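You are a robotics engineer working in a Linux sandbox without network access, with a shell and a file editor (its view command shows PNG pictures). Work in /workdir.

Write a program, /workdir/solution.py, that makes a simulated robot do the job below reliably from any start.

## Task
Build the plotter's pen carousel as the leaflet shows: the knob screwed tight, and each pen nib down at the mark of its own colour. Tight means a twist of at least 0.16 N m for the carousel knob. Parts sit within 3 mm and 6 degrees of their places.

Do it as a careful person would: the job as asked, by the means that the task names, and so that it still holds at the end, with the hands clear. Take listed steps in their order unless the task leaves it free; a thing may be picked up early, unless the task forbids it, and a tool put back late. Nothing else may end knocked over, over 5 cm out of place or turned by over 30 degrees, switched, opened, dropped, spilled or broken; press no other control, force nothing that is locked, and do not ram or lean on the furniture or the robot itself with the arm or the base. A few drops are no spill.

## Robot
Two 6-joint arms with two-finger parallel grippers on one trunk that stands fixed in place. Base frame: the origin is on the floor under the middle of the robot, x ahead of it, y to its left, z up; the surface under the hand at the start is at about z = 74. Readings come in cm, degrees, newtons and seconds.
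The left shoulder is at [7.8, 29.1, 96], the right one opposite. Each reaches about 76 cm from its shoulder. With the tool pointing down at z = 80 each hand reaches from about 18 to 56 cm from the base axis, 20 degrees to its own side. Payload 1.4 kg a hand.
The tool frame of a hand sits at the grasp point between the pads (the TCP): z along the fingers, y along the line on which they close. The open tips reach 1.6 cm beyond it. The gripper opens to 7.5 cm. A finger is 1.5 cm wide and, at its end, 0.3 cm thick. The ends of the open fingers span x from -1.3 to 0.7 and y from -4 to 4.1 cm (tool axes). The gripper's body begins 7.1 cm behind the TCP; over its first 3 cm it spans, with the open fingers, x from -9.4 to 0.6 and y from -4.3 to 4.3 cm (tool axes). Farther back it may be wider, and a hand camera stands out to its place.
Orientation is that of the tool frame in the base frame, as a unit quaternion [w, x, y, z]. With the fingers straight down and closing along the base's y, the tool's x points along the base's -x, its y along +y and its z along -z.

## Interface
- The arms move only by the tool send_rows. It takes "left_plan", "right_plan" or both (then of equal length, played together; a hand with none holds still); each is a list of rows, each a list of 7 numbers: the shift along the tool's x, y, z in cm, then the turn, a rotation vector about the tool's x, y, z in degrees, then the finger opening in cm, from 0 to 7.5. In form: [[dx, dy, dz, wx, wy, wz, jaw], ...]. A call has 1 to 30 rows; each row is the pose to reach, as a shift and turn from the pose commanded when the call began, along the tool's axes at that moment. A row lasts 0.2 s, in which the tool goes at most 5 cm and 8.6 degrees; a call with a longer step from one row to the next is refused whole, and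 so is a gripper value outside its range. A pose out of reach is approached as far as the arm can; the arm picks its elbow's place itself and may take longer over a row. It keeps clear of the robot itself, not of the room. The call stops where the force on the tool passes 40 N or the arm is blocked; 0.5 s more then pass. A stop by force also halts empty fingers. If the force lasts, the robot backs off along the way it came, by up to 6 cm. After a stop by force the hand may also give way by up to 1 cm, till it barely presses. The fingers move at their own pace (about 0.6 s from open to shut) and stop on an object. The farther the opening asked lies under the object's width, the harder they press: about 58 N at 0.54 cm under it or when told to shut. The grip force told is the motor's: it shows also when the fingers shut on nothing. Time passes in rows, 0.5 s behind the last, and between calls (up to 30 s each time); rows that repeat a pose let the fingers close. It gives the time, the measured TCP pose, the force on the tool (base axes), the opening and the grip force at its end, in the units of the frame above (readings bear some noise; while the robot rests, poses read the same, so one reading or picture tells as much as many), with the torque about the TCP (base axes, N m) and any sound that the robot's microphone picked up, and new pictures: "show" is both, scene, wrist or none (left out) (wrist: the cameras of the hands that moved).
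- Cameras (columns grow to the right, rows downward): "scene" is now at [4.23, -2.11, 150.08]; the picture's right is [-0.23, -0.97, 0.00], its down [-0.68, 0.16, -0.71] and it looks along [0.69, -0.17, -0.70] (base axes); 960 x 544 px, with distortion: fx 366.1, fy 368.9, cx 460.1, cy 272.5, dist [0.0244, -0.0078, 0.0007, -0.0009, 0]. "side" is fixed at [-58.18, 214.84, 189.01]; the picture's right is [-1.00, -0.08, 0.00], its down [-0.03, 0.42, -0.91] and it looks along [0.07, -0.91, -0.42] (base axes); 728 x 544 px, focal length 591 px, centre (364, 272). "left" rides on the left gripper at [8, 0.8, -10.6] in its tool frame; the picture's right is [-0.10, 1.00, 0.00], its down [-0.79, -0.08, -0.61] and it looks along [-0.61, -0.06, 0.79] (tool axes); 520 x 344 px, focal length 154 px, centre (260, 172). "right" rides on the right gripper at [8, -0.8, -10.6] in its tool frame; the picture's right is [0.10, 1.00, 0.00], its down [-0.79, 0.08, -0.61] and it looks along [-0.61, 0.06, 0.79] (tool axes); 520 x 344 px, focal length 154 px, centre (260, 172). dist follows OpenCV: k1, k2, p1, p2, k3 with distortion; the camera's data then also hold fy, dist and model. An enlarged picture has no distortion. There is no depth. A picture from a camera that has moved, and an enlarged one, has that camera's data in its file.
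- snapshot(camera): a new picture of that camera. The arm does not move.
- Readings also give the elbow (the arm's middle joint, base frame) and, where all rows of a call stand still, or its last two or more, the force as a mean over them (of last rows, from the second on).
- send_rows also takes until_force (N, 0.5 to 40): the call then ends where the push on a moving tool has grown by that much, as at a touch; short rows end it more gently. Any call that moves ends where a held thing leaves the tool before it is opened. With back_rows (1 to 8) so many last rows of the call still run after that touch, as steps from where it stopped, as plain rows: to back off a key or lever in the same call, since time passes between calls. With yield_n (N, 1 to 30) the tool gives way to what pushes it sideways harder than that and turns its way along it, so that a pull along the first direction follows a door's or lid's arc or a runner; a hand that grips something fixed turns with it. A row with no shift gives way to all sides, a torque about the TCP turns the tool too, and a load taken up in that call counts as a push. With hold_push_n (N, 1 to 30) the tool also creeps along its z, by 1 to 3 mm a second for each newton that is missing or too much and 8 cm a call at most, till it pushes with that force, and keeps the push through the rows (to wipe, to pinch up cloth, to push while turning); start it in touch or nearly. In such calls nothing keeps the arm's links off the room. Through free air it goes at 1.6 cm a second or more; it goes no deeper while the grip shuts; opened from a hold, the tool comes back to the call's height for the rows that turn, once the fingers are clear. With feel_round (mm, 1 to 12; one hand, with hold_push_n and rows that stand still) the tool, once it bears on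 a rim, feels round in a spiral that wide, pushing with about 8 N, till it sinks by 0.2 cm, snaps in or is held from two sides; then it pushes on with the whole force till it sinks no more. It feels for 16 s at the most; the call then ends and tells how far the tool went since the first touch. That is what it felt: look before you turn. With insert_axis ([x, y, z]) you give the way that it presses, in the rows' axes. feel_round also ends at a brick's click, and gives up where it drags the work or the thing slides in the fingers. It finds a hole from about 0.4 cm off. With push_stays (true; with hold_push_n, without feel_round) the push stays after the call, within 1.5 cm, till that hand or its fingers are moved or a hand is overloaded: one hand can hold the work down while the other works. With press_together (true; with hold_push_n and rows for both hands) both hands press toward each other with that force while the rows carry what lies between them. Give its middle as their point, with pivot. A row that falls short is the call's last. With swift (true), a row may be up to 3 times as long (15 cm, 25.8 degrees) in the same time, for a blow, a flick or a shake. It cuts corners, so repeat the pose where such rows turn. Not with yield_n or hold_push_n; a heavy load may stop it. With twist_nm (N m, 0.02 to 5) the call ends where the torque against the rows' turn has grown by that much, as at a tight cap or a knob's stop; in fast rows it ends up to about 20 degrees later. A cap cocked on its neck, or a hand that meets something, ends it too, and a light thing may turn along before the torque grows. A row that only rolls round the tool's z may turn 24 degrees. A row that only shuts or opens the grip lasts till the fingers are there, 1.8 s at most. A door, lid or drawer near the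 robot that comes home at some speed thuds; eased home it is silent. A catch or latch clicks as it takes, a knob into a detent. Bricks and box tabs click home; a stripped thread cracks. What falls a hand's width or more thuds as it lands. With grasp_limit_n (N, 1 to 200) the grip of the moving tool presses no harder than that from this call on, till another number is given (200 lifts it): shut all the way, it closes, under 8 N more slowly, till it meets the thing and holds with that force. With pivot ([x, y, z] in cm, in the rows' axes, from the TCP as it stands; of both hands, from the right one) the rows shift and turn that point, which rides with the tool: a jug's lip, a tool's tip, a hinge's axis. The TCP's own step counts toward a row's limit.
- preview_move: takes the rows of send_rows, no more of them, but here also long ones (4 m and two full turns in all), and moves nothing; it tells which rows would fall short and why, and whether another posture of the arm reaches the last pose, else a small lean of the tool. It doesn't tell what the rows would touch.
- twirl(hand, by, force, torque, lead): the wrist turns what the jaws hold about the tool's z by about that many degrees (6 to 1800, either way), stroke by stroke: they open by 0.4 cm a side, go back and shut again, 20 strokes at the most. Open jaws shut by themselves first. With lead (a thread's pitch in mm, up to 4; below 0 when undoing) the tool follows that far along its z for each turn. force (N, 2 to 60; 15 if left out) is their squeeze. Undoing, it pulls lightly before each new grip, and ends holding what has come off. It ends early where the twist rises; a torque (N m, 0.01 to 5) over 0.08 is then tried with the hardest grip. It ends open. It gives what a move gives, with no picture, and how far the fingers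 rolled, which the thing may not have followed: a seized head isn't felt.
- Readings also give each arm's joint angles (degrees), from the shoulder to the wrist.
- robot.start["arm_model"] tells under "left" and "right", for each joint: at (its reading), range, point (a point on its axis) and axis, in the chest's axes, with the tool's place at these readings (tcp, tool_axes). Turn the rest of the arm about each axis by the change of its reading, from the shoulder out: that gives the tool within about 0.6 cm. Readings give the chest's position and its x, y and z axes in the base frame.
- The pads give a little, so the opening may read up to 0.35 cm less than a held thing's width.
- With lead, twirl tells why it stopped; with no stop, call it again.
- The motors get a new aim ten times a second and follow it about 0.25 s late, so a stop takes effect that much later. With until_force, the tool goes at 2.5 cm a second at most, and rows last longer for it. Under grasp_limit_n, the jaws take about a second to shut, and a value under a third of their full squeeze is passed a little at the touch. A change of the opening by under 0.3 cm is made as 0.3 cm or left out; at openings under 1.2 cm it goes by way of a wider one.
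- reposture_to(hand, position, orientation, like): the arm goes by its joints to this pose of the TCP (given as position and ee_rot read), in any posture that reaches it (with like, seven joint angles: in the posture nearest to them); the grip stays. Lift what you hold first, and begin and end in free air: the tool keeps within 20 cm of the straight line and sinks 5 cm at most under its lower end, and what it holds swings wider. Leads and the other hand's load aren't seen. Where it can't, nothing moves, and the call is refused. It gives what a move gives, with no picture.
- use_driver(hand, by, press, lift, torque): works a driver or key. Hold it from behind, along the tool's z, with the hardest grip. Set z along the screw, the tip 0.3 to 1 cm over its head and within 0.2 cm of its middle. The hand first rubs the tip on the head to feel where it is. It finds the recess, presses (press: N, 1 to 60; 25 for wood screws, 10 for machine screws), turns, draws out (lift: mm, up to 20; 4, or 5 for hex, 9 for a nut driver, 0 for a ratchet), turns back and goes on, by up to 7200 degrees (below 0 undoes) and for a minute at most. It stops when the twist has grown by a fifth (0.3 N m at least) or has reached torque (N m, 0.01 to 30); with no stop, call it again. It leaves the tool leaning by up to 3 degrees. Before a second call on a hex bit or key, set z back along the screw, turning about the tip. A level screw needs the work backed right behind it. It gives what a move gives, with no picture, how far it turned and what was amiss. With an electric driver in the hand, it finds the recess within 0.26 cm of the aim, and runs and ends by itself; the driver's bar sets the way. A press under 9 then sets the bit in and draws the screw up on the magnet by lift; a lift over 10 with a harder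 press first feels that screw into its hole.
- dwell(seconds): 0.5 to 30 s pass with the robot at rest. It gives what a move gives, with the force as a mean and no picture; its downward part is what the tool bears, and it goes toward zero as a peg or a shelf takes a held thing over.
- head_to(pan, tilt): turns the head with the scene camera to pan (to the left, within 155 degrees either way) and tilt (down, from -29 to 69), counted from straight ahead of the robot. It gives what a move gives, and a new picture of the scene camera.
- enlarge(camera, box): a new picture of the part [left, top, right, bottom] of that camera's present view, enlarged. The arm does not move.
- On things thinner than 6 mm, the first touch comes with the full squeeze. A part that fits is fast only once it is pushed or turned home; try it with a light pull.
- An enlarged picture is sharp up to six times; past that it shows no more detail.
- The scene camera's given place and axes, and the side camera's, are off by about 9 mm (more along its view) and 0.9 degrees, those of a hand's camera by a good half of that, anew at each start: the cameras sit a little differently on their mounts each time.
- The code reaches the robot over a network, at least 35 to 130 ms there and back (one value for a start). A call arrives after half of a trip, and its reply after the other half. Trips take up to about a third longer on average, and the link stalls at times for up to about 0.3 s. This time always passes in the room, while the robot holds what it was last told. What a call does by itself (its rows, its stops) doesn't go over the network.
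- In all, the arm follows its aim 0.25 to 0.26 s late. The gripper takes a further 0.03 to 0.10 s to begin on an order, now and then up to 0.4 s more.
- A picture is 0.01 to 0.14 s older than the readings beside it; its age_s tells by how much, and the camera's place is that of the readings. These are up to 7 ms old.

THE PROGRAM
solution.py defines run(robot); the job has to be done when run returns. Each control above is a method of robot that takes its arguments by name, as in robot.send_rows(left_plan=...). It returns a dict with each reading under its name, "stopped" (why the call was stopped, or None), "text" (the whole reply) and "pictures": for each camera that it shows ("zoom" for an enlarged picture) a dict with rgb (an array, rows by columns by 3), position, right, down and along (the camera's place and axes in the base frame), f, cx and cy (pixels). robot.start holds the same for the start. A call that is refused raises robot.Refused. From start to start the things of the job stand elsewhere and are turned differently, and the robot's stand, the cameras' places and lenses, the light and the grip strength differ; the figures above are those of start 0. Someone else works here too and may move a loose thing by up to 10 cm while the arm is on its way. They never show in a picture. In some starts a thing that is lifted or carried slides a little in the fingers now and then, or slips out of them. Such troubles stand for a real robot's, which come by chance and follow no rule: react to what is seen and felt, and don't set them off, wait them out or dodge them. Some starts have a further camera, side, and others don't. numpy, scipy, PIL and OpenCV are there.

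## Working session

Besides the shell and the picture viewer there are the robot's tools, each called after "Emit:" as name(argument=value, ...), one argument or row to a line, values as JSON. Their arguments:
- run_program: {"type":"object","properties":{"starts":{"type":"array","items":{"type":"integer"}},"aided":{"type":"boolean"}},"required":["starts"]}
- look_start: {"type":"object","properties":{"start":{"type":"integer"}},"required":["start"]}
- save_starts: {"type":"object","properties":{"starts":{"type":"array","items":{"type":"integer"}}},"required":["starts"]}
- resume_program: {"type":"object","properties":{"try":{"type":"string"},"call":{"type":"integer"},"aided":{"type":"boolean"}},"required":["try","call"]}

Start 0 reads:
clock: 0.0
left_position: [29.33, 15.88, 102.31]
left_ee_rot: [0.0, 0.001, 1.0, -0.003]
left_wrist_force: [-0.8, 0.0, 0.6]
left_wrist_torque: [0.02, 0.0, -0.04]
left_opening: 7.5
left_gripper_force: 0.1
left_joint angles: [26.8, 9.2, 0.0, 84.8, 85.9, 89.7, 26.7]
left_elbow: [11.49, 27.21, 122.1]
right_position: [28.5, -42.48, 96.78]
right_ee_rot: [0.0, 0.003, 1.0, -0.005]
right_wrist_force: [0.3, 0.6, -0.4]
right_wrist_torque: [0.0, 0.01, -0.02]
right_opening: 7.5
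right_gripper_force: 0.1
right_joint angles: [-24.6, 5.1, 0.0, 102.0, 72.6, 90.5, -24.3]
right_elbow: [9.91, -31.8, 122.27]
chest position: [-0.0, -0.01, 96.0]
chest axes: [[1.0, -0.0004, 0.0], [0.0004, 1.0, 0.0], [0.0, 0.0, 1.0]]
head pan, tilt: [-13.5, 44.5]
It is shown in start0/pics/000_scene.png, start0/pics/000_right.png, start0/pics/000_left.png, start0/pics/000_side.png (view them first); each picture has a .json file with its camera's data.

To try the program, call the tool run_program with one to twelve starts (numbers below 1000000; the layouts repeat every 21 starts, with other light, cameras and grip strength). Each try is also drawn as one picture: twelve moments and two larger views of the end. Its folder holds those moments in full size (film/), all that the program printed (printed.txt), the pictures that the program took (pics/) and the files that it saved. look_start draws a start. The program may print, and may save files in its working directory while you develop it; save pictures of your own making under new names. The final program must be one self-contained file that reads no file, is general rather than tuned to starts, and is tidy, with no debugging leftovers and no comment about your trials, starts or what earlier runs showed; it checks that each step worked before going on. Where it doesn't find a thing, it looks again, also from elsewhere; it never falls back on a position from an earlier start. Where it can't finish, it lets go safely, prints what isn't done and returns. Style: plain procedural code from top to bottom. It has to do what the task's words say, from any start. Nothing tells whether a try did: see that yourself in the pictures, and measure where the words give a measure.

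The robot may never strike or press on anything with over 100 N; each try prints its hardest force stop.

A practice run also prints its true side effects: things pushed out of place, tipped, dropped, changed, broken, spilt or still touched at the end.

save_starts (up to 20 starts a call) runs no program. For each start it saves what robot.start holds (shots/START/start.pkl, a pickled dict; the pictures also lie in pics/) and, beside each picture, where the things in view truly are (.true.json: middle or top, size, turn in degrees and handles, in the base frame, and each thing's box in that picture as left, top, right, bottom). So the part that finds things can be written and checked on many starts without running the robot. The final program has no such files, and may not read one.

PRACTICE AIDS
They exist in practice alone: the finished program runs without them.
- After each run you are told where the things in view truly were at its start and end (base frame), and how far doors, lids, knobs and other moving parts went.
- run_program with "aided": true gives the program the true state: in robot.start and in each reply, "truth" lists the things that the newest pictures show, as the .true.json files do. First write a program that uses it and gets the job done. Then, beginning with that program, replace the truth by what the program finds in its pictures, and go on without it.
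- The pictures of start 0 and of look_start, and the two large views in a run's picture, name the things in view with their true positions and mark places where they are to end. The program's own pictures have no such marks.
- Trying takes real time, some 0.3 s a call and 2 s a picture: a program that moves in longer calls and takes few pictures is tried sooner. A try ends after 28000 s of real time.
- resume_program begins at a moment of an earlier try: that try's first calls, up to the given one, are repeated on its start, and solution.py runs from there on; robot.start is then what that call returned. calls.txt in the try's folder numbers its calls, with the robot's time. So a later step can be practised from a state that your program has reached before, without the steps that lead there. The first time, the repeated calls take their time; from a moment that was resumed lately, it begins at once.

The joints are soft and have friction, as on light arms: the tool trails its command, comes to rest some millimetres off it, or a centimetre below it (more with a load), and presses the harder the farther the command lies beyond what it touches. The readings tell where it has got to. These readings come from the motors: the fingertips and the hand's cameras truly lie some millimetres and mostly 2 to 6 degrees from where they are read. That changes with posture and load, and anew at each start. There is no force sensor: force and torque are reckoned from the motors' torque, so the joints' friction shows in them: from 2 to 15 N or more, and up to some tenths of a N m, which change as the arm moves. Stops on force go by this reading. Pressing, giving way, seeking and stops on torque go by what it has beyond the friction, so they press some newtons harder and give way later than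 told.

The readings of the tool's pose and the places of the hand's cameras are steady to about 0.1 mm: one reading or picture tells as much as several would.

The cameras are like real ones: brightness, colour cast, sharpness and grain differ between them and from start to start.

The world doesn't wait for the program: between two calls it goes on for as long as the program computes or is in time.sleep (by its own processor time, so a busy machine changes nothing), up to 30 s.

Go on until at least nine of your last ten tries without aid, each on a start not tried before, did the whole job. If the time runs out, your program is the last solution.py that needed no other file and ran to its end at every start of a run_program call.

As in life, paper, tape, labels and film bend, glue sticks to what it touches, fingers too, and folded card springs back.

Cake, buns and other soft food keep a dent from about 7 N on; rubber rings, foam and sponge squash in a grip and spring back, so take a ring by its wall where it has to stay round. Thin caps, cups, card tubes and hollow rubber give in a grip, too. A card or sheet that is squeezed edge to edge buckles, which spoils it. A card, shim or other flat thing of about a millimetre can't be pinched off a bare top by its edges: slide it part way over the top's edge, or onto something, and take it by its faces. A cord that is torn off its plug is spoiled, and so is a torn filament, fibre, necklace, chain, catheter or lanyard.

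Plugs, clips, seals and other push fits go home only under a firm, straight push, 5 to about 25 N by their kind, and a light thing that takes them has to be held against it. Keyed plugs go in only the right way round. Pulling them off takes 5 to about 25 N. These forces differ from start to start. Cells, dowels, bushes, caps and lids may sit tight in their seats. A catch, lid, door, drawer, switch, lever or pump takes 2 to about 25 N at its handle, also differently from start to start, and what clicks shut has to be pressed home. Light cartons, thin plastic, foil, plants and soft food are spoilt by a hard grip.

```bash
cd /workdir; ls -laR . | head -50; cat start0/pics/*.json; nproc; free -g; python3 -c "import numpy, scipy, cv2, PIL; print(numpy.__version__, scipy.__version__, cv2.__version__, PIL.__version__)"
```

```text
.:
total 16
drwxr-xr-x  4 agent agent 4096 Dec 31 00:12 .
drwxr-xr-x 22 root  root  4096 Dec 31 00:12 ..
drwxr-xr-x  2 agent agent 4096 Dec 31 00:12 pics
drwxr-xr-x  3 agent agent 4096 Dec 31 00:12 start0

./pics:
total 8
drwxr-xr-x 2 agent agent 4096 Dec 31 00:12 .
drwxr-xr-x 4 agent agent 4096 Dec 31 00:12 ..

./start0:
total 12
drwxr-xr-x 3 agent agent 4096 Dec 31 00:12 .
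drwxr-xr-x 4 agent agent 4096 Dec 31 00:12 ..
drwxr-xr-x 2 agent agent 4096 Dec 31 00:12 pics

./start0/pics:
total 1960
drwxr-xr-x 2 agent agent   4096 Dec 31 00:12 .
drwxr-xr-x 3 agent agent   4096 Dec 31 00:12 ..
-rw-r--r-- 1 agent agent    197 Jan  1  1970 000_left.json
-rw-r--r-- 1 agent agent 315131 Jan  1  1970 000_left.png
-rw-r--r-- 1 agent agent    196 Jan  1  1970 000_right.json
-rw-r--r-- 1 agent agent 286222 Jan  1  1970 000_right.png
-rw-r--r-- 1 agent agent    274 Jan  1  1970 000_scene.json
-rw-r--r-- 1 agent agent 765522 Jan  1  1970 000_scene.png
-rw-r--r-- 1 agent agent    197 Jan  1  1970 000_side.json
-rw-r--r-- 1 agent agent 612590 Jan  1  1970 000_side.png
{"position": [21.36, 16.77, 112.93], "right": [0.0999, 0.995, -0.0059], "down": [0.7861, -0.0753, 0.6134], "along": [0.6099, -0.0659, -0.7898], "f": 153.7, "cx": 260.0, "cy": 172.0, "age_s": 0.129}{"position": [20.48, -43.1, 107.52], "right": [-0.0922, 0.9957, -0.012], "down": [0.7865, 0.0802, 0.6123], "along": [0.6106, 0.0471, -0.7905], "f": 153.7, "cx": 260.0, "cy": 172.0, "age_s": 0.108}{"position": [4.23, -2.11, 150.08], "right": [-0.2332, -0.9724, 0.0], "down": [-0.6817, 0.1635, -0.7131], "along": [0.6935, -0.1663, -0.701], "f": 366.1, "cx": 460.1, "cy": 272.5, "fy": 368.9, "dist": [0.0244, -0.0078, 0.0007, -0.0009, 0], "model": "radial", "age_s": 0.108}{"position": [-58.18, 214.84, 189.01], "right": [-0.9968, -0.0798, 0.0], "down": [-0.0334, 0.4167, -0.9085], "along": [0.0725, -0.9056, -0.418], "f": 590.6, "cx": 364.0, "cy": 272.0, "age_s": 0.13}2
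               total        used        free      shared  buff/cache   available
Mem:               3           0           3           0           0           3
Swap:              0           0           0
2.3.5 1.16.1 4.12.0 12.3.0
```

View /workdir/start0/pics/000_scene.png

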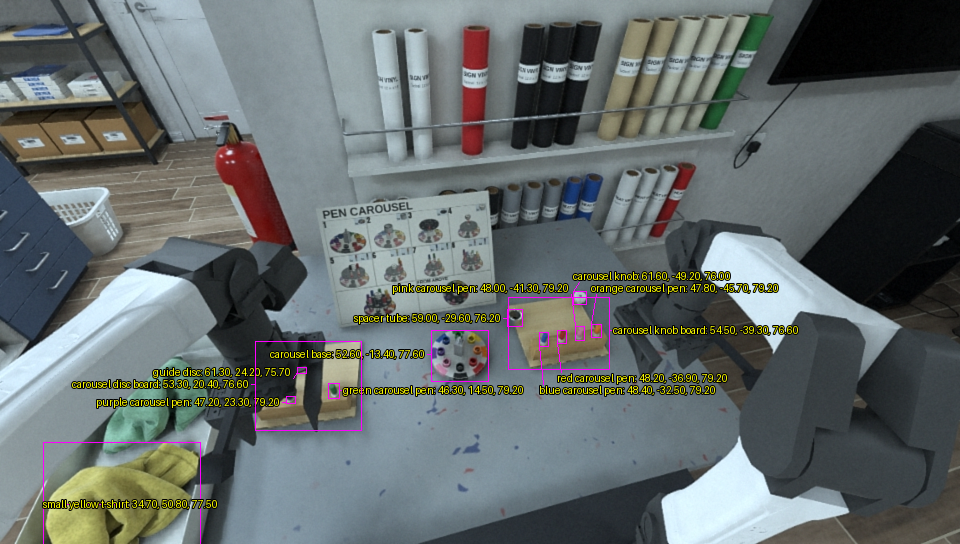

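View /workdir/start0/pics/000_right.png

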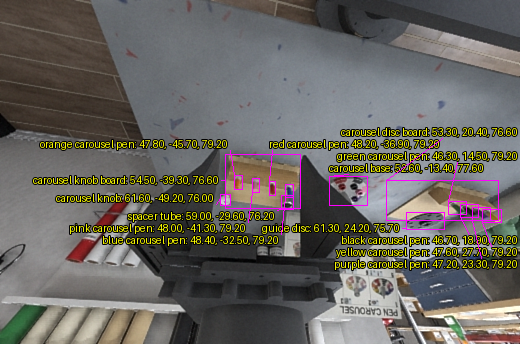

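View /workdir/start0/pics/000_left.png

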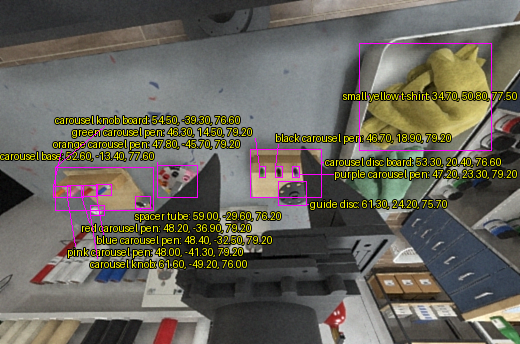

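View /workdir/start0/pics/000_side.png

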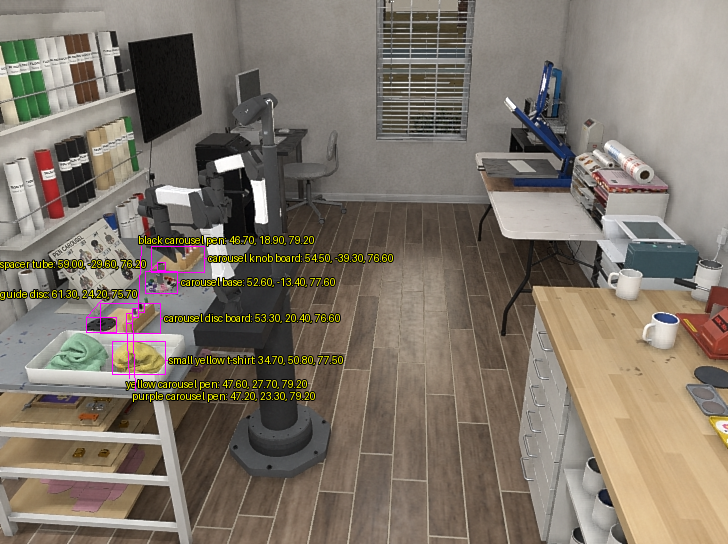

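Emit:
save_starts(
  starts=[0,1,2,3,4,5,6,7,8,9,10,11,12,13,14,15,16,17,18,19],
)

```text
shots/0: start.pkl, pics/000_scene.true.json, pics/000_right.true.json, pics/000_left.true.json, pics/000_side.true.json
shots/1: start.pkl, pics/000_scene.true.json, pics/000_right.true.json, pics/000_left.true.json, pics/000_side.true.json
shots/2: start.pkl, pics/000_scene.true.json, pics/000_right.true.json, pics/000_left.true.json, pics/000_side.true.json
shots/3: start.pkl, pics/000_scene.true.json, pics/000_right.true.json, pics/000_left.true.json, pics/000_side.true.json
shots/4: start.pkl, pics/000_scene.true.json, pics/000_right.true.json, pics/000_left.true.json, pics/000_side.true.json
shots/5: start.pkl, pics/000_scene.true.json, pics/000_right.true.json, pics/000_left.true.json, pics/000_side.true.json
shots/6: start.pkl, pics/000_scene.true.json, pics/000_right.true.json, pics/000_left.true.json, pics/000_side.true.json
shots/7: start.pkl, pics/000_scene.true.json, pics/000_right.true.json, pics/000_left.true.json, pics/000_side.true.json
shots/8: start.pkl, pics/000_scene.true.json, pics/000_right.true.json, pics/000_left.true.json, pics/000_side.true.json
shots/9: start.pkl, pics/000_scene.true.json, pics/000_right.true.json, pics/000_left.true.json, pics/000_side.true.json
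shots/10: start.pkl, pics/000_scene.true.json, pics/000_right.true.json, pics/000_left.true.json, pics/000_side.true.json
shots/11: start.pkl, pics/000_scene.true.json, pics/000_right.true.json, pics/000_left.true.json, pics/000_side.true.json
shots/12: start.pkl, pics/000_scene.true.json, pics/000_right.true.json, pics/000_left.true.json, pics/000_side.true.json
shots/13: start.pkl, pics/000_scene.true.json, pics/000_right.true.json, pics/000_left.true.json, pics/000_side.true.json
shots/14: start.pkl, pics/000_scene.true.json, pics/000_right.true.json, pics/000_left.true.json, pics/000_side.true.json
shots/15: start.pkl, pics/000_scene.true.json, pics/000_right.true.json, pics/000_left.true.json, pics/000_side.true.json
shots/16: start.pkl, pics/000_scene.true.json, pics/000_right.true.json, pics/000_left.true.json, pics/000_side.true.json
shots/17: start.pkl, pics/000_scene.true.json, pics/000_right.true.json, pics/000_left.true.json, pics/000_side.true.json
shots/18: start.pkl, pics/000_scene.true.json, pics/000_right.true.json, pics/000_left.true.json, pics/000_side.true.json
shots/19: start.pkl, pics/000_scene.true.json, pics/000_right.true.json, pics/000_left.true.json, pics/000_side.true.json
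```

```bash
cd /workdir; cat > solution.py <<'EOF'
import numpy as np, pickle
from PIL import Image
def run(robot):
    s = robot.start
    print({k:(v if k not in('pictures',) else list(v)) for k,v in s.items()})
    for name,box in [('leaf',[310,180,510,335]),('l1',[315,195,415,260]),('l2',[400,190,500,255]),('l3',[320,245,420,325]),('l4',[400,240,500,320]),('base',[410,315,510,395]),('kb',[495,280,625,380]),('db',[245,330,375,440])]:
        r = robot.enlarge(camera='scene', box=box)
        z = r['pictures']['zoom']
        print(name, {k:(v if k!='rgb' else v.shape) for k,v in z.items()})
        Image.fromarray(z['rgb']).save('z_%s.png'%name)
    print(r)
EOF
```

```text
(no output)
```

Emit:
run_program(
  starts=[0],
  aided=true,
)

```text
start 0: the program ran to its end; ended at 3 s after 8 calls; force stops 0; side effects: none; picture: runs/002_start0/film.png
truly, at the start (base frame, cm): carousel base middle [52.6, -13.4, 77.6], turned -123.0 degrees; spacer tube middle [59.0, -29.6, 76.2], turned -98.0 degrees; guide disc middle [61.3, 24.2, 75.7], turned 4.0 degrees; black carousel pen middle [46.7, 18.9, 79.2], turned -96.0 degrees; red carousel pen middle [48.2, -36.9, 79.2], turned -92.0 degrees; orange carousel pen middle [47.8, -45.7, 79.2], turned -92.0 degrees; yellow carousel pen middle [47.6, 27.7, 79.2], turned -96.0 degrees; green carousel pen middle [46.3, 14.5, 79.2], turned -96.0 degrees; blue carousel pen middle [48.4, -32.5, 79.2], turned -92.0 degrees; purple carousel pen middle [47.2, 23.3, 79.2], turned -96.0 degrees; pink carousel pen middle [48.0, -41.3, 79.2], turned -92.0 degrees; carousel knob middle [61.6, -49.2, 76.0], turned 26.0 degrees; carousel knob board middle [54.5, -39.3, 76.6], turned -92.0 degrees; carousel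 disc board middle [53.3, 20.4, 76.6], turned -96.0 degrees; small yellow t-shirt middle [34.7, 50.8, 77.5], its own corners (two of the hem, then the upper outer ends) [[26.9, 50.1, 74.5], [34.1, 51.1, 74.5], [39.8, 40.7, 74.5], [29.3, 58.3, 74.5]], the middle of its top edge [43.2, 48.4, 74.9], 21% lying open
truly, at the end (base frame, cm): carousel base middle [52.6, -13.4, 77.6], turned -123.0 degrees; spacer tube middle [59.0, -29.6, 76.2], turned -98.0 degrees; guide disc middle [61.3, 24.2, 75.7], turned 4.0 degrees; black carousel pen middle [46.7, 18.9, 79.2], turned -96.0 degrees; red carousel pen middle [48.2, -36.9, 79.2], turned -92.0 degrees; orange carousel pen middle [47.8, -45.7, 79.2], turned -92.0 degrees; yellow carousel pen middle [47.6, 27.7, 79.2], turned -96.0 degrees; green carousel pen middle [46.3, 14.5, 79.2], turned -96.0 degrees; blue carousel pen middle [48.4, -32.5, 79.2], turned -92.0 degrees; purple carousel pen middle [47.2, 23.3, 79.2], turned -96.0 degrees; pink carousel pen middle [48.0, -41.3, 79.2], turned -92.0 degrees; carousel knob middle [61.6, -49.2, 76.0], turned 26.0 degrees; carousel knob board middle [54.5, -39.3, 76.6], turned -92.0 degrees; carousel disc board middle [53.3, 20.4, 76.6], turned -96.0 degrees; small yellow t-shirt middle [34.7, 50.8, 77.5], its own corners (two of the hem, then the upper outer ends) [[26.9, 50.1, 74.5], [34.1, 51.1, 74.5], [39.8, 40.7, 74.5], [29.3, 58.3, 74.5]], the middle of its top edge [43.2, 48.4, 74.9], 21% lying open
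': 0, 'foot_top_z': [75.9, 82.5]}, {'name': 'blue carousel pen', 'centre': [48.4, -32.5, 79.2], 'size': [1.7, 1.7, 6.6], 'yaw': -92.0, 'tilt': 0, 'foot_top_z': [75.9, 82.5]}, {'name': 'purple carousel pen', 'centre': [47.2, 23.3, 79.2], 'size': [1.7, 1.7, 6.6], 'yaw': -96.0, 'tilt': 0, 'foot_top_z': [75.9, 82.5]}, {'name': 'pink carousel pen', 'centre': [48.0, -41.3, 79.2], 'size': [1.7, 1.7, 6.6], 'yaw': -92.0, 'tilt': 0, 'foot_top_z': [75.9, 82.5]}, {'name': 'carousel knob', 'centre': [61.6, -49.2, 76.0], 'size': [3.1, 3.1, 2.4], 'yaw': 26.0, 'tilt': 0, 'foot_top_z': [74.8, 77.2]}, {'name': 'carousel knob board', 'centre': [54.5, -39.3, 76.6], 'size': [20.0, 19.0, 5.2], 'yaw': -92.0, 'tilt': 0, 'foot_top_z': [74.0, 79.2]}, {'name': 'carousel disc board', 'centre': [53.3, 20.4, 76.6], 'size': [20.0, 19.0, 5.2], 'yaw': -96.0, 'tilt': 0, 'foot_top_z': [74.0, 79.2]}, {'name': 'small yellow t-shirt', 'centre': [34.7, 50.8, 77.5], 'corners': [[39.7, 38.9, 75.4], [44.6, 46.2, 74.6], [27.6, 60.4, 75.1], [24.6, 55.7, 74.8]], 'top_z': 85.3, 'own_corners': [[26.9, 50.1, 74.5], [34.1, 51.1, 74.5], [39.8, 40.7, 74.5], [29.3, 58.3, 74.5]], 'lies_open': 0.21, 'neck': [43.2, 48.4, 74.9]}], 'pictures': {'zoom': {'position': array([  4.23,  -2.11, 150.08]), 'right': array([-0.2328, -0.9725,  0.    ]), 'down': array([-0.6818,  0.1632, -0.7131]), 'along': array([ 0.6935, -0.166 , -0.701 ]), 'f': 1833.1, 'cx': 1224.7, 'cy': -282.7, 'age_s': 0.111, 'rgb': array([[[ 16,  19,  22],
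        [ 12,  17,  20],
        [ 21,  25,  27],
        ...,
        [111, 125, 132],
        [114, 129, 135],
        [110, 127, 134]],

       [[ 21,  25,  26],
        [ 19,  23,  23],
        [ 27,  31,  32],
        ...,
        [112, 127, 134],
        [111, 128, 135],
        [109, 125, 133]],

       [[ 31,  34,  35],
        [ 32,  35,  36],
        [ 31,  35,  36],
        ...,
        [112, 127, 135],
        [111, 128, 135],
        [113, 128, 136]],

       ...,

       [[ 98, 104, 101],
        [ 99, 106, 103],
        [100, 107, 104],
        ...,
        [114, 130, 142],
        [115, 131, 143],
        [119, 137, 147]],

       [[ 99, 105, 101],
        [ 98, 105, 101],
        [ 98, 105, 102],
        ...,
        [115, 132, 143],
        [113, 131, 142],
        [114, 131, 141]],

       [[ 98, 105, 101],
        [ 95, 104,  99],
        [ 94, 102,  97],
        ...,
        [112, 130, 140],
        [113, 130, 141],
        [113, 131, 139]]], shape=(544, 960, 3), dtype=uint8)}}}
```

```bash
cd /workdir; ls -R runs/002_start0 | head -60; head -c 7000 runs/002_start0/printed.txt; cat runs/002_start0/calls.txt
```

```text
runs/002_start0:
calls.txt
film
film.png
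pics
printed.txt
solution.py
z_base.png
z_db.png
z_kb.png
z_l1.png
z_l2.png
z_l3.png
z_l4.png
z_leaf.png

runs/002_start0/film:
00_0s.png
01_0s.png
02_0s.png
03_0s.png
04_0s.png
05_0s.png
06_3s.png
07_3s.png
08_3s.png
09_3s.png
10_3s.png
11_3s.png

runs/002_start0/pics:
000_left.json
000_left.png
000_right.json
000_right.png
000_scene.json
000_scene.png
000_side.json
000_side.png
001_zoom.json
001_zoom.png
002_zoom.json
002_zoom.png
003_zoom.json
003_zoom.png
004_zoom.json
004_zoom.png
005_zoom.json
005_zoom.png
006_zoom.json
006_zoom.png
007_zoom.json
007_zoom.png
008_zoom.json
008_zoom.png
{'stopped': None, 'text': 'clock: 0.0\nleft_position: [29.33, 15.88, 102.31]\nleft_ee_rot: [0.0, 0.001, 1.0, -0.003]\nleft_wrist_force: [-0.8, 0.0, 0.6]\nleft_wrist_torque: [0.02, 0.0, -0.04]\nleft_opening: 7.5\nleft_gripper_force: 0.1\nleft_joint angles: [26.8, 9.2, 0.0, 84.8, 85.9, 89.7, 26.7]\nleft_elbow: [11.49, 27.21, 122.1]\nright_position: [28.5, -42.48, 96.78]\nright_ee_rot: [0.0, 0.003, 1.0, -0.005]\nright_wrist_force: [0.3, 0.6, -0.4]\nright_wrist_torque: [0.0, 0.01, -0.02]\nright_opening: 7.5\nright_gripper_force: 0.1\nright_joint angles: [-24.6, 5.1, 0.0, 102.0, 72.6, 90.5, -24.3]\nright_elbow: [9.91, -31.8, 122.27]\nchest position: [-0.0, -0.01, 96.0]\nchest axes: [[1.0, -0.0004, 0.0], [0.0004, 1.0, 0.0], [0.0, 0.0, 1.0]]\nhead pan, tilt: [-13.5, 44.5]', 'clock': 0.0, 'left_position': [29.33, 15.88, 102.31], 'left_ee_rot': [0.0, 0.001, 1.0, -0.003], 'left_wrist_force': [-0.8, 0.0, 0.6], 'left_wrist_torque': [0.02, 0.0, -0.04], 'left_opening': 7.5, 'left_gripper_force': 0.1, 'left_joint angles': [26.8, 9.2, 0.0, 84.8, 85.9, 89.7, 26.7], 'left_elbow': [11.49, 27.21, 122.1], 'right_position': [28.5, -42.48, 96.78], 'right_ee_rot': [0.0, 0.003, 1.0, -0.005], 'right_wrist_force':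 [0.3, 0.6, -0.4], 'right_wrist_torque': [0.0, 0.01, -0.02], 'right_opening': 7.5, 'right_gripper_force': 0.1, 'right_joint angles': [-24.6, 5.1, 0.0, 102.0, 72.6, 90.5, -24.3], 'right_elbow': [9.91, -31.8, 122.27], 'chest position': [-0.0, -0.01, 96.0], 'chest axes': [[1.0, -0.0004, 0.0], [0.0004, 1.0, 0.0], [0.0, 0.0, 1.0]], 'head pan, tilt': [-13.5, 44.5], 'truth': [{'name': 'carousel base', 'centre': [52.6, -13.4, 77.6], 'size': [13.6, 13.6, 7.3], 'yaw': -123.0, 'tilt': 0, 'foot_top_z': [74.0, 81.3]}, {'name': 'spacer tube', 'centre': [59.0, -29.6, 76.2], 'size': [3.6, 3.4, 2.8], 'yaw': -98.0, 'tilt': 0, 'foot_top_z': [74.8, 77.6]}, {'name': 'guide disc', 'centre': [61.3, 24.2, 75.7], 'size': [10.9, 10.9, 1.8], 'yaw': 4.0, 'tilt': 0, 'foot_top_z': [74.8, 76.6]}, {'name': 'black carousel pen', 'centre': [46.7, 18.9, 79.2], 'size': [1.7, 1.7, 6.6], 'yaw': -96.0, 'tilt': 0, 'foot_top_z': [75.9, 82.5]}, {'name': 'red carousel pen', 'centre': [48.2, -36.9, 79.2], 'size': [1.7, 1.7, 6.6], 'yaw': -92.0, 'tilt': 0, 'foot_top_z': [75.9, 82.5]}, {'name': 'orange carousel pen', 'centre': [47.8, -45.7, 79.2], 'size': [1.7, 1.7, 6.6], 'yaw': -92.0, 'tilt': 0, 'foot_top_z': [75.9, 82.5]}, {'name': 'yellow carousel pen', 'centre': [47.6, 27.7, 79.2], 'size': [1.7, 1.7, 6.6], 'yaw': -96.0, 'tilt': 0, 'foot_top_z': [75.9, 82.5]}, {'name': 'green carousel pen', 'centre': [46.3, 14.5, 79.2], 'size': [1.7, 1.7, 6.6], 'yaw': -96.0, 'tilt': 0, 'foot_top_z': [75.9, 82.5]}, {'name': 'blue carousel pen', 'centre': [48.4, -32.5, 79.2], 'size': [1.7, 1.7, 6.6], 'yaw': -92.0, 'tilt': 0, 'foot_top_z': [75.9, 82.5]}, {'name': 'purple carousel pen', 'centre': [47.2, 23.3, 79.2], 'size': [1.7, 1.7, 6.6], 'yaw': -96.0, 'tilt': 0, 'foot_top_z': [75.9, 82.5]}, {'name': 'pink carousel pen', 'centre': [48.0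, -41.3, 79.2], 'size': [1.7, 1.7, 6.6], 'yaw': -92.0, 'tilt': 0, 'foot_top_z': [75.9, 82.5]}, {'name': 'carousel knob', 'centre': [61.6, -49.2, 76.0], 'size': [3.1, 3.1, 2.4], 'yaw': 26.0, 'tilt': 0, 'foot_top_z': [74.8, 77.2]}, {'name': 'carousel knob board', 'centre': [54.5, -39.3, 76.6], 'size': [20.0, 19.0, 5.2], 'yaw': -92.0, 'tilt': 0, 'foot_top_z': [74.0, 79.2]}, {'name': 'carousel disc board', 'centre': [53.3, 20.4, 76.6], 'size': [20.0, 19.0, 5.2], 'yaw': -96.0, 'tilt': 0, 'foot_top_z': [74.0, 79.2]}, {'name': 'small yellow t-shirt', 'centre': [34.7, 50.8, 77.5], 'corners': [[39.7, 38.9, 75.4], [44.6, 46.2, 74.6], [27.6, 60.4, 75.1], [24.6, 55.7, 74.8]], 'top_z': 85.3, 'own_corners': [[26.9, 50.1, 74.5], [34.1, 51.1, 74.5], [39.8, 40.7, 74.5], [29.3, 58.3, 74.5]], 'lies_open': 0.21, 'neck': [43.2, 48.4, 74.9]}], 'pictures': ['scene', 'right', 'left', 'side'], 'arm_model': {'left': {'at': [26.83, 9.16, 0.0, 84.84, 85.86, 89.75, 26.73], 'range': [[-148.0, 173.0], [-88.0, 118.0], [0.0, 0.0], [2.0, 175.0], [-88.0, 88.0], [2.0, 178.0], [-118.0, 118.0]], 'point': [[6.0, 30.0, -4.09], [7.78, 29.09, 0.0], [7.78, 29.09, 0.0], [11.53, 27.2, 26.06], [33.72, 15.98, 30.34], [37.26, 14.19, 22.95], [33.73, 15.95, 19.41]], 'axis': [[0.0, 0.0, -1.0], [0.4514, 0.8923, 0.0], [0.0, 0.0, 0.0], [0.4514, 0.8923, 0.0], [0.4514, 0.8923, 0.0], [0.8923, -0.4514, 0.0024], [-0.0002, 0.005, 1.0]], 'slides': [False, False, False, False, False, False, False], 'tcp': [29.34, 15.89, 6.31], 'tool_axes': [[-1.0, 0.0018, -0.0002], [0.0018, 1.0, -0.005], [0.0002, -0.005, -1.0]]}, 'right': {'at': [-24.6, 5.12, 0.0, 102.02, 72.57, 90.54, -24.34], 'range': [[-148.0, 173.0], [-88.0, 118.0], [0.0, 0.0], [2.0, 175.0], [-88.0, 88.0], [2.0, 178.0], [-118.0, 118.0]], 'point': [[6.0, -30.0, -4.09], [7.82, -30.83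, 0.0], [7.82, -30.83, 0.0], [9.96, -31.81, 26.29], [32.85, -42.29, 24.81], [36.48, -43.96, 17.43], [32.89, -42.35, 13.88]], 'axis': [[0.0, 0.0, 1.0], [0.4163, 0.9092, 0.0], [0.0, 0.0, 0.0], [0.4163, 0.9092, 0.0], [0.4163, 0.9092, 0.0], [-0.9092, 0.4163, -0.0051], [0.0007, -0.0107, -0.9999]], 'slides': [False, False, False, False, False, False, False], 'tcp': [28.5, -42.47, 0.78], 'tool_axes': [[-1.0, 0.0047, -0.0007], [0.0047, 0.9999, -0.0107], [0.0007, -0.0107, -0.9999]]}}}
leaf {'position': array([  4.23,  -2.11, 150.08]), 'right': array([-0.2328, -0.9725,  0.    ]), 'down': array([-0.6818,  0.1632, -0.7131]), 'along': array([ 0.6935, -0.166 , -0.701 ]), 'f': 1296.0, 'cx': 656.0, 'cy': 324.6, 'age_s': 0.111, 'rgb': (544, 960, 3)}
l1 {'position': array([  4.23,  -2.11, 150.08]), 'right': array([-0.2328, -0.9725,  0.    ]), 'down': array([-0.6818,  0.1632, -0.7131]), 'along': array([ 0.6935, -0.166 , -0.701 ]), 'f': 3094.0, 'cx': 1280.4, 'cy': 648.9, 'age_s': 0.139, 'rgb': (544, 960, 3)}
l2 {'position': array([  4.23,  -2.11, 150.08]), 'right': array([-0.2328, -0.9725,  0.    ]), 'down': array([-0.6818,  0.1632, -0.7131]), 'along': array([ 0.6935, -0.166 , -0.701 ]), 'f': 3090.0, 'cx': 564.7, 'cy': 690.3, 'age_s': 0.111, 'rgb': (544, 960, 3)}
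l3 {'position': array([  4.23,  -2.11, 150.08]), 'right': array([-0.2328, -0.9725,  0.    ]), 'down': array([-0.6818,  0.1632, -0.7131]), 'along': array([ 0.6935, -0.166 , -0.701 ]), 'f': 2511.6, 'cx': 1095.7, 'cy': 186.9, 'age_s': 0.117, 'rgb': (544, 960, 3)}
l4 {'position': array([  4.23,  -2.11, 150.08]), 'right': array([-0.2328, -0.9725,  0.    ]), 'down': array([-0.6818,  0.1632, -0.7131]), 'along': array([ 0.6935, -0.166 , -0.701 ]), 'f': 2509.0, 'cx': 548.8, 'cy': 221.0, 'age_s': 0.132, 'rgb': (544, 960, 3)}
base {'position': array([  4.23,  -2.11, 150.08]), 'right': array([-0.2328, -0.9725,  0.    ]), 'down': array([-0.6818,  0.1632, -0.7131]), 'along': array([ 0.6935, -0.166 , -0.701 ]), 'f': 2519.6, 'cx': 480.5, 'cy': -289.9, 'age_s': 0.137, 'rgb': (544, 960, 3)}
kb {'position': array([  4.23,  -2.11, 150.08]), 'right': array([-0.2328, -0.9725,  0.    ]), 'down': array([-0.6818,  0.1632, -0.7131])1 0.1 s enlarge
2 0.4 s enlarge
3 0.8 s enlarge
4 1.2 s enlarge
5 1.6 s enlarge
6 1.9 s enlarge
7 2.3 s enlarge
8 2.7 s enlarge
```

View /workdir/runs/002_start0/z_leaf.png

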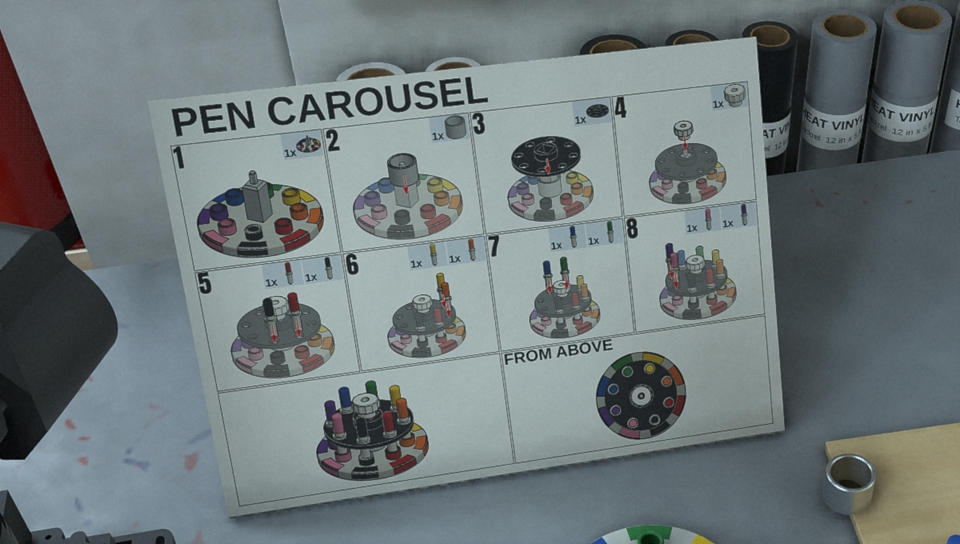

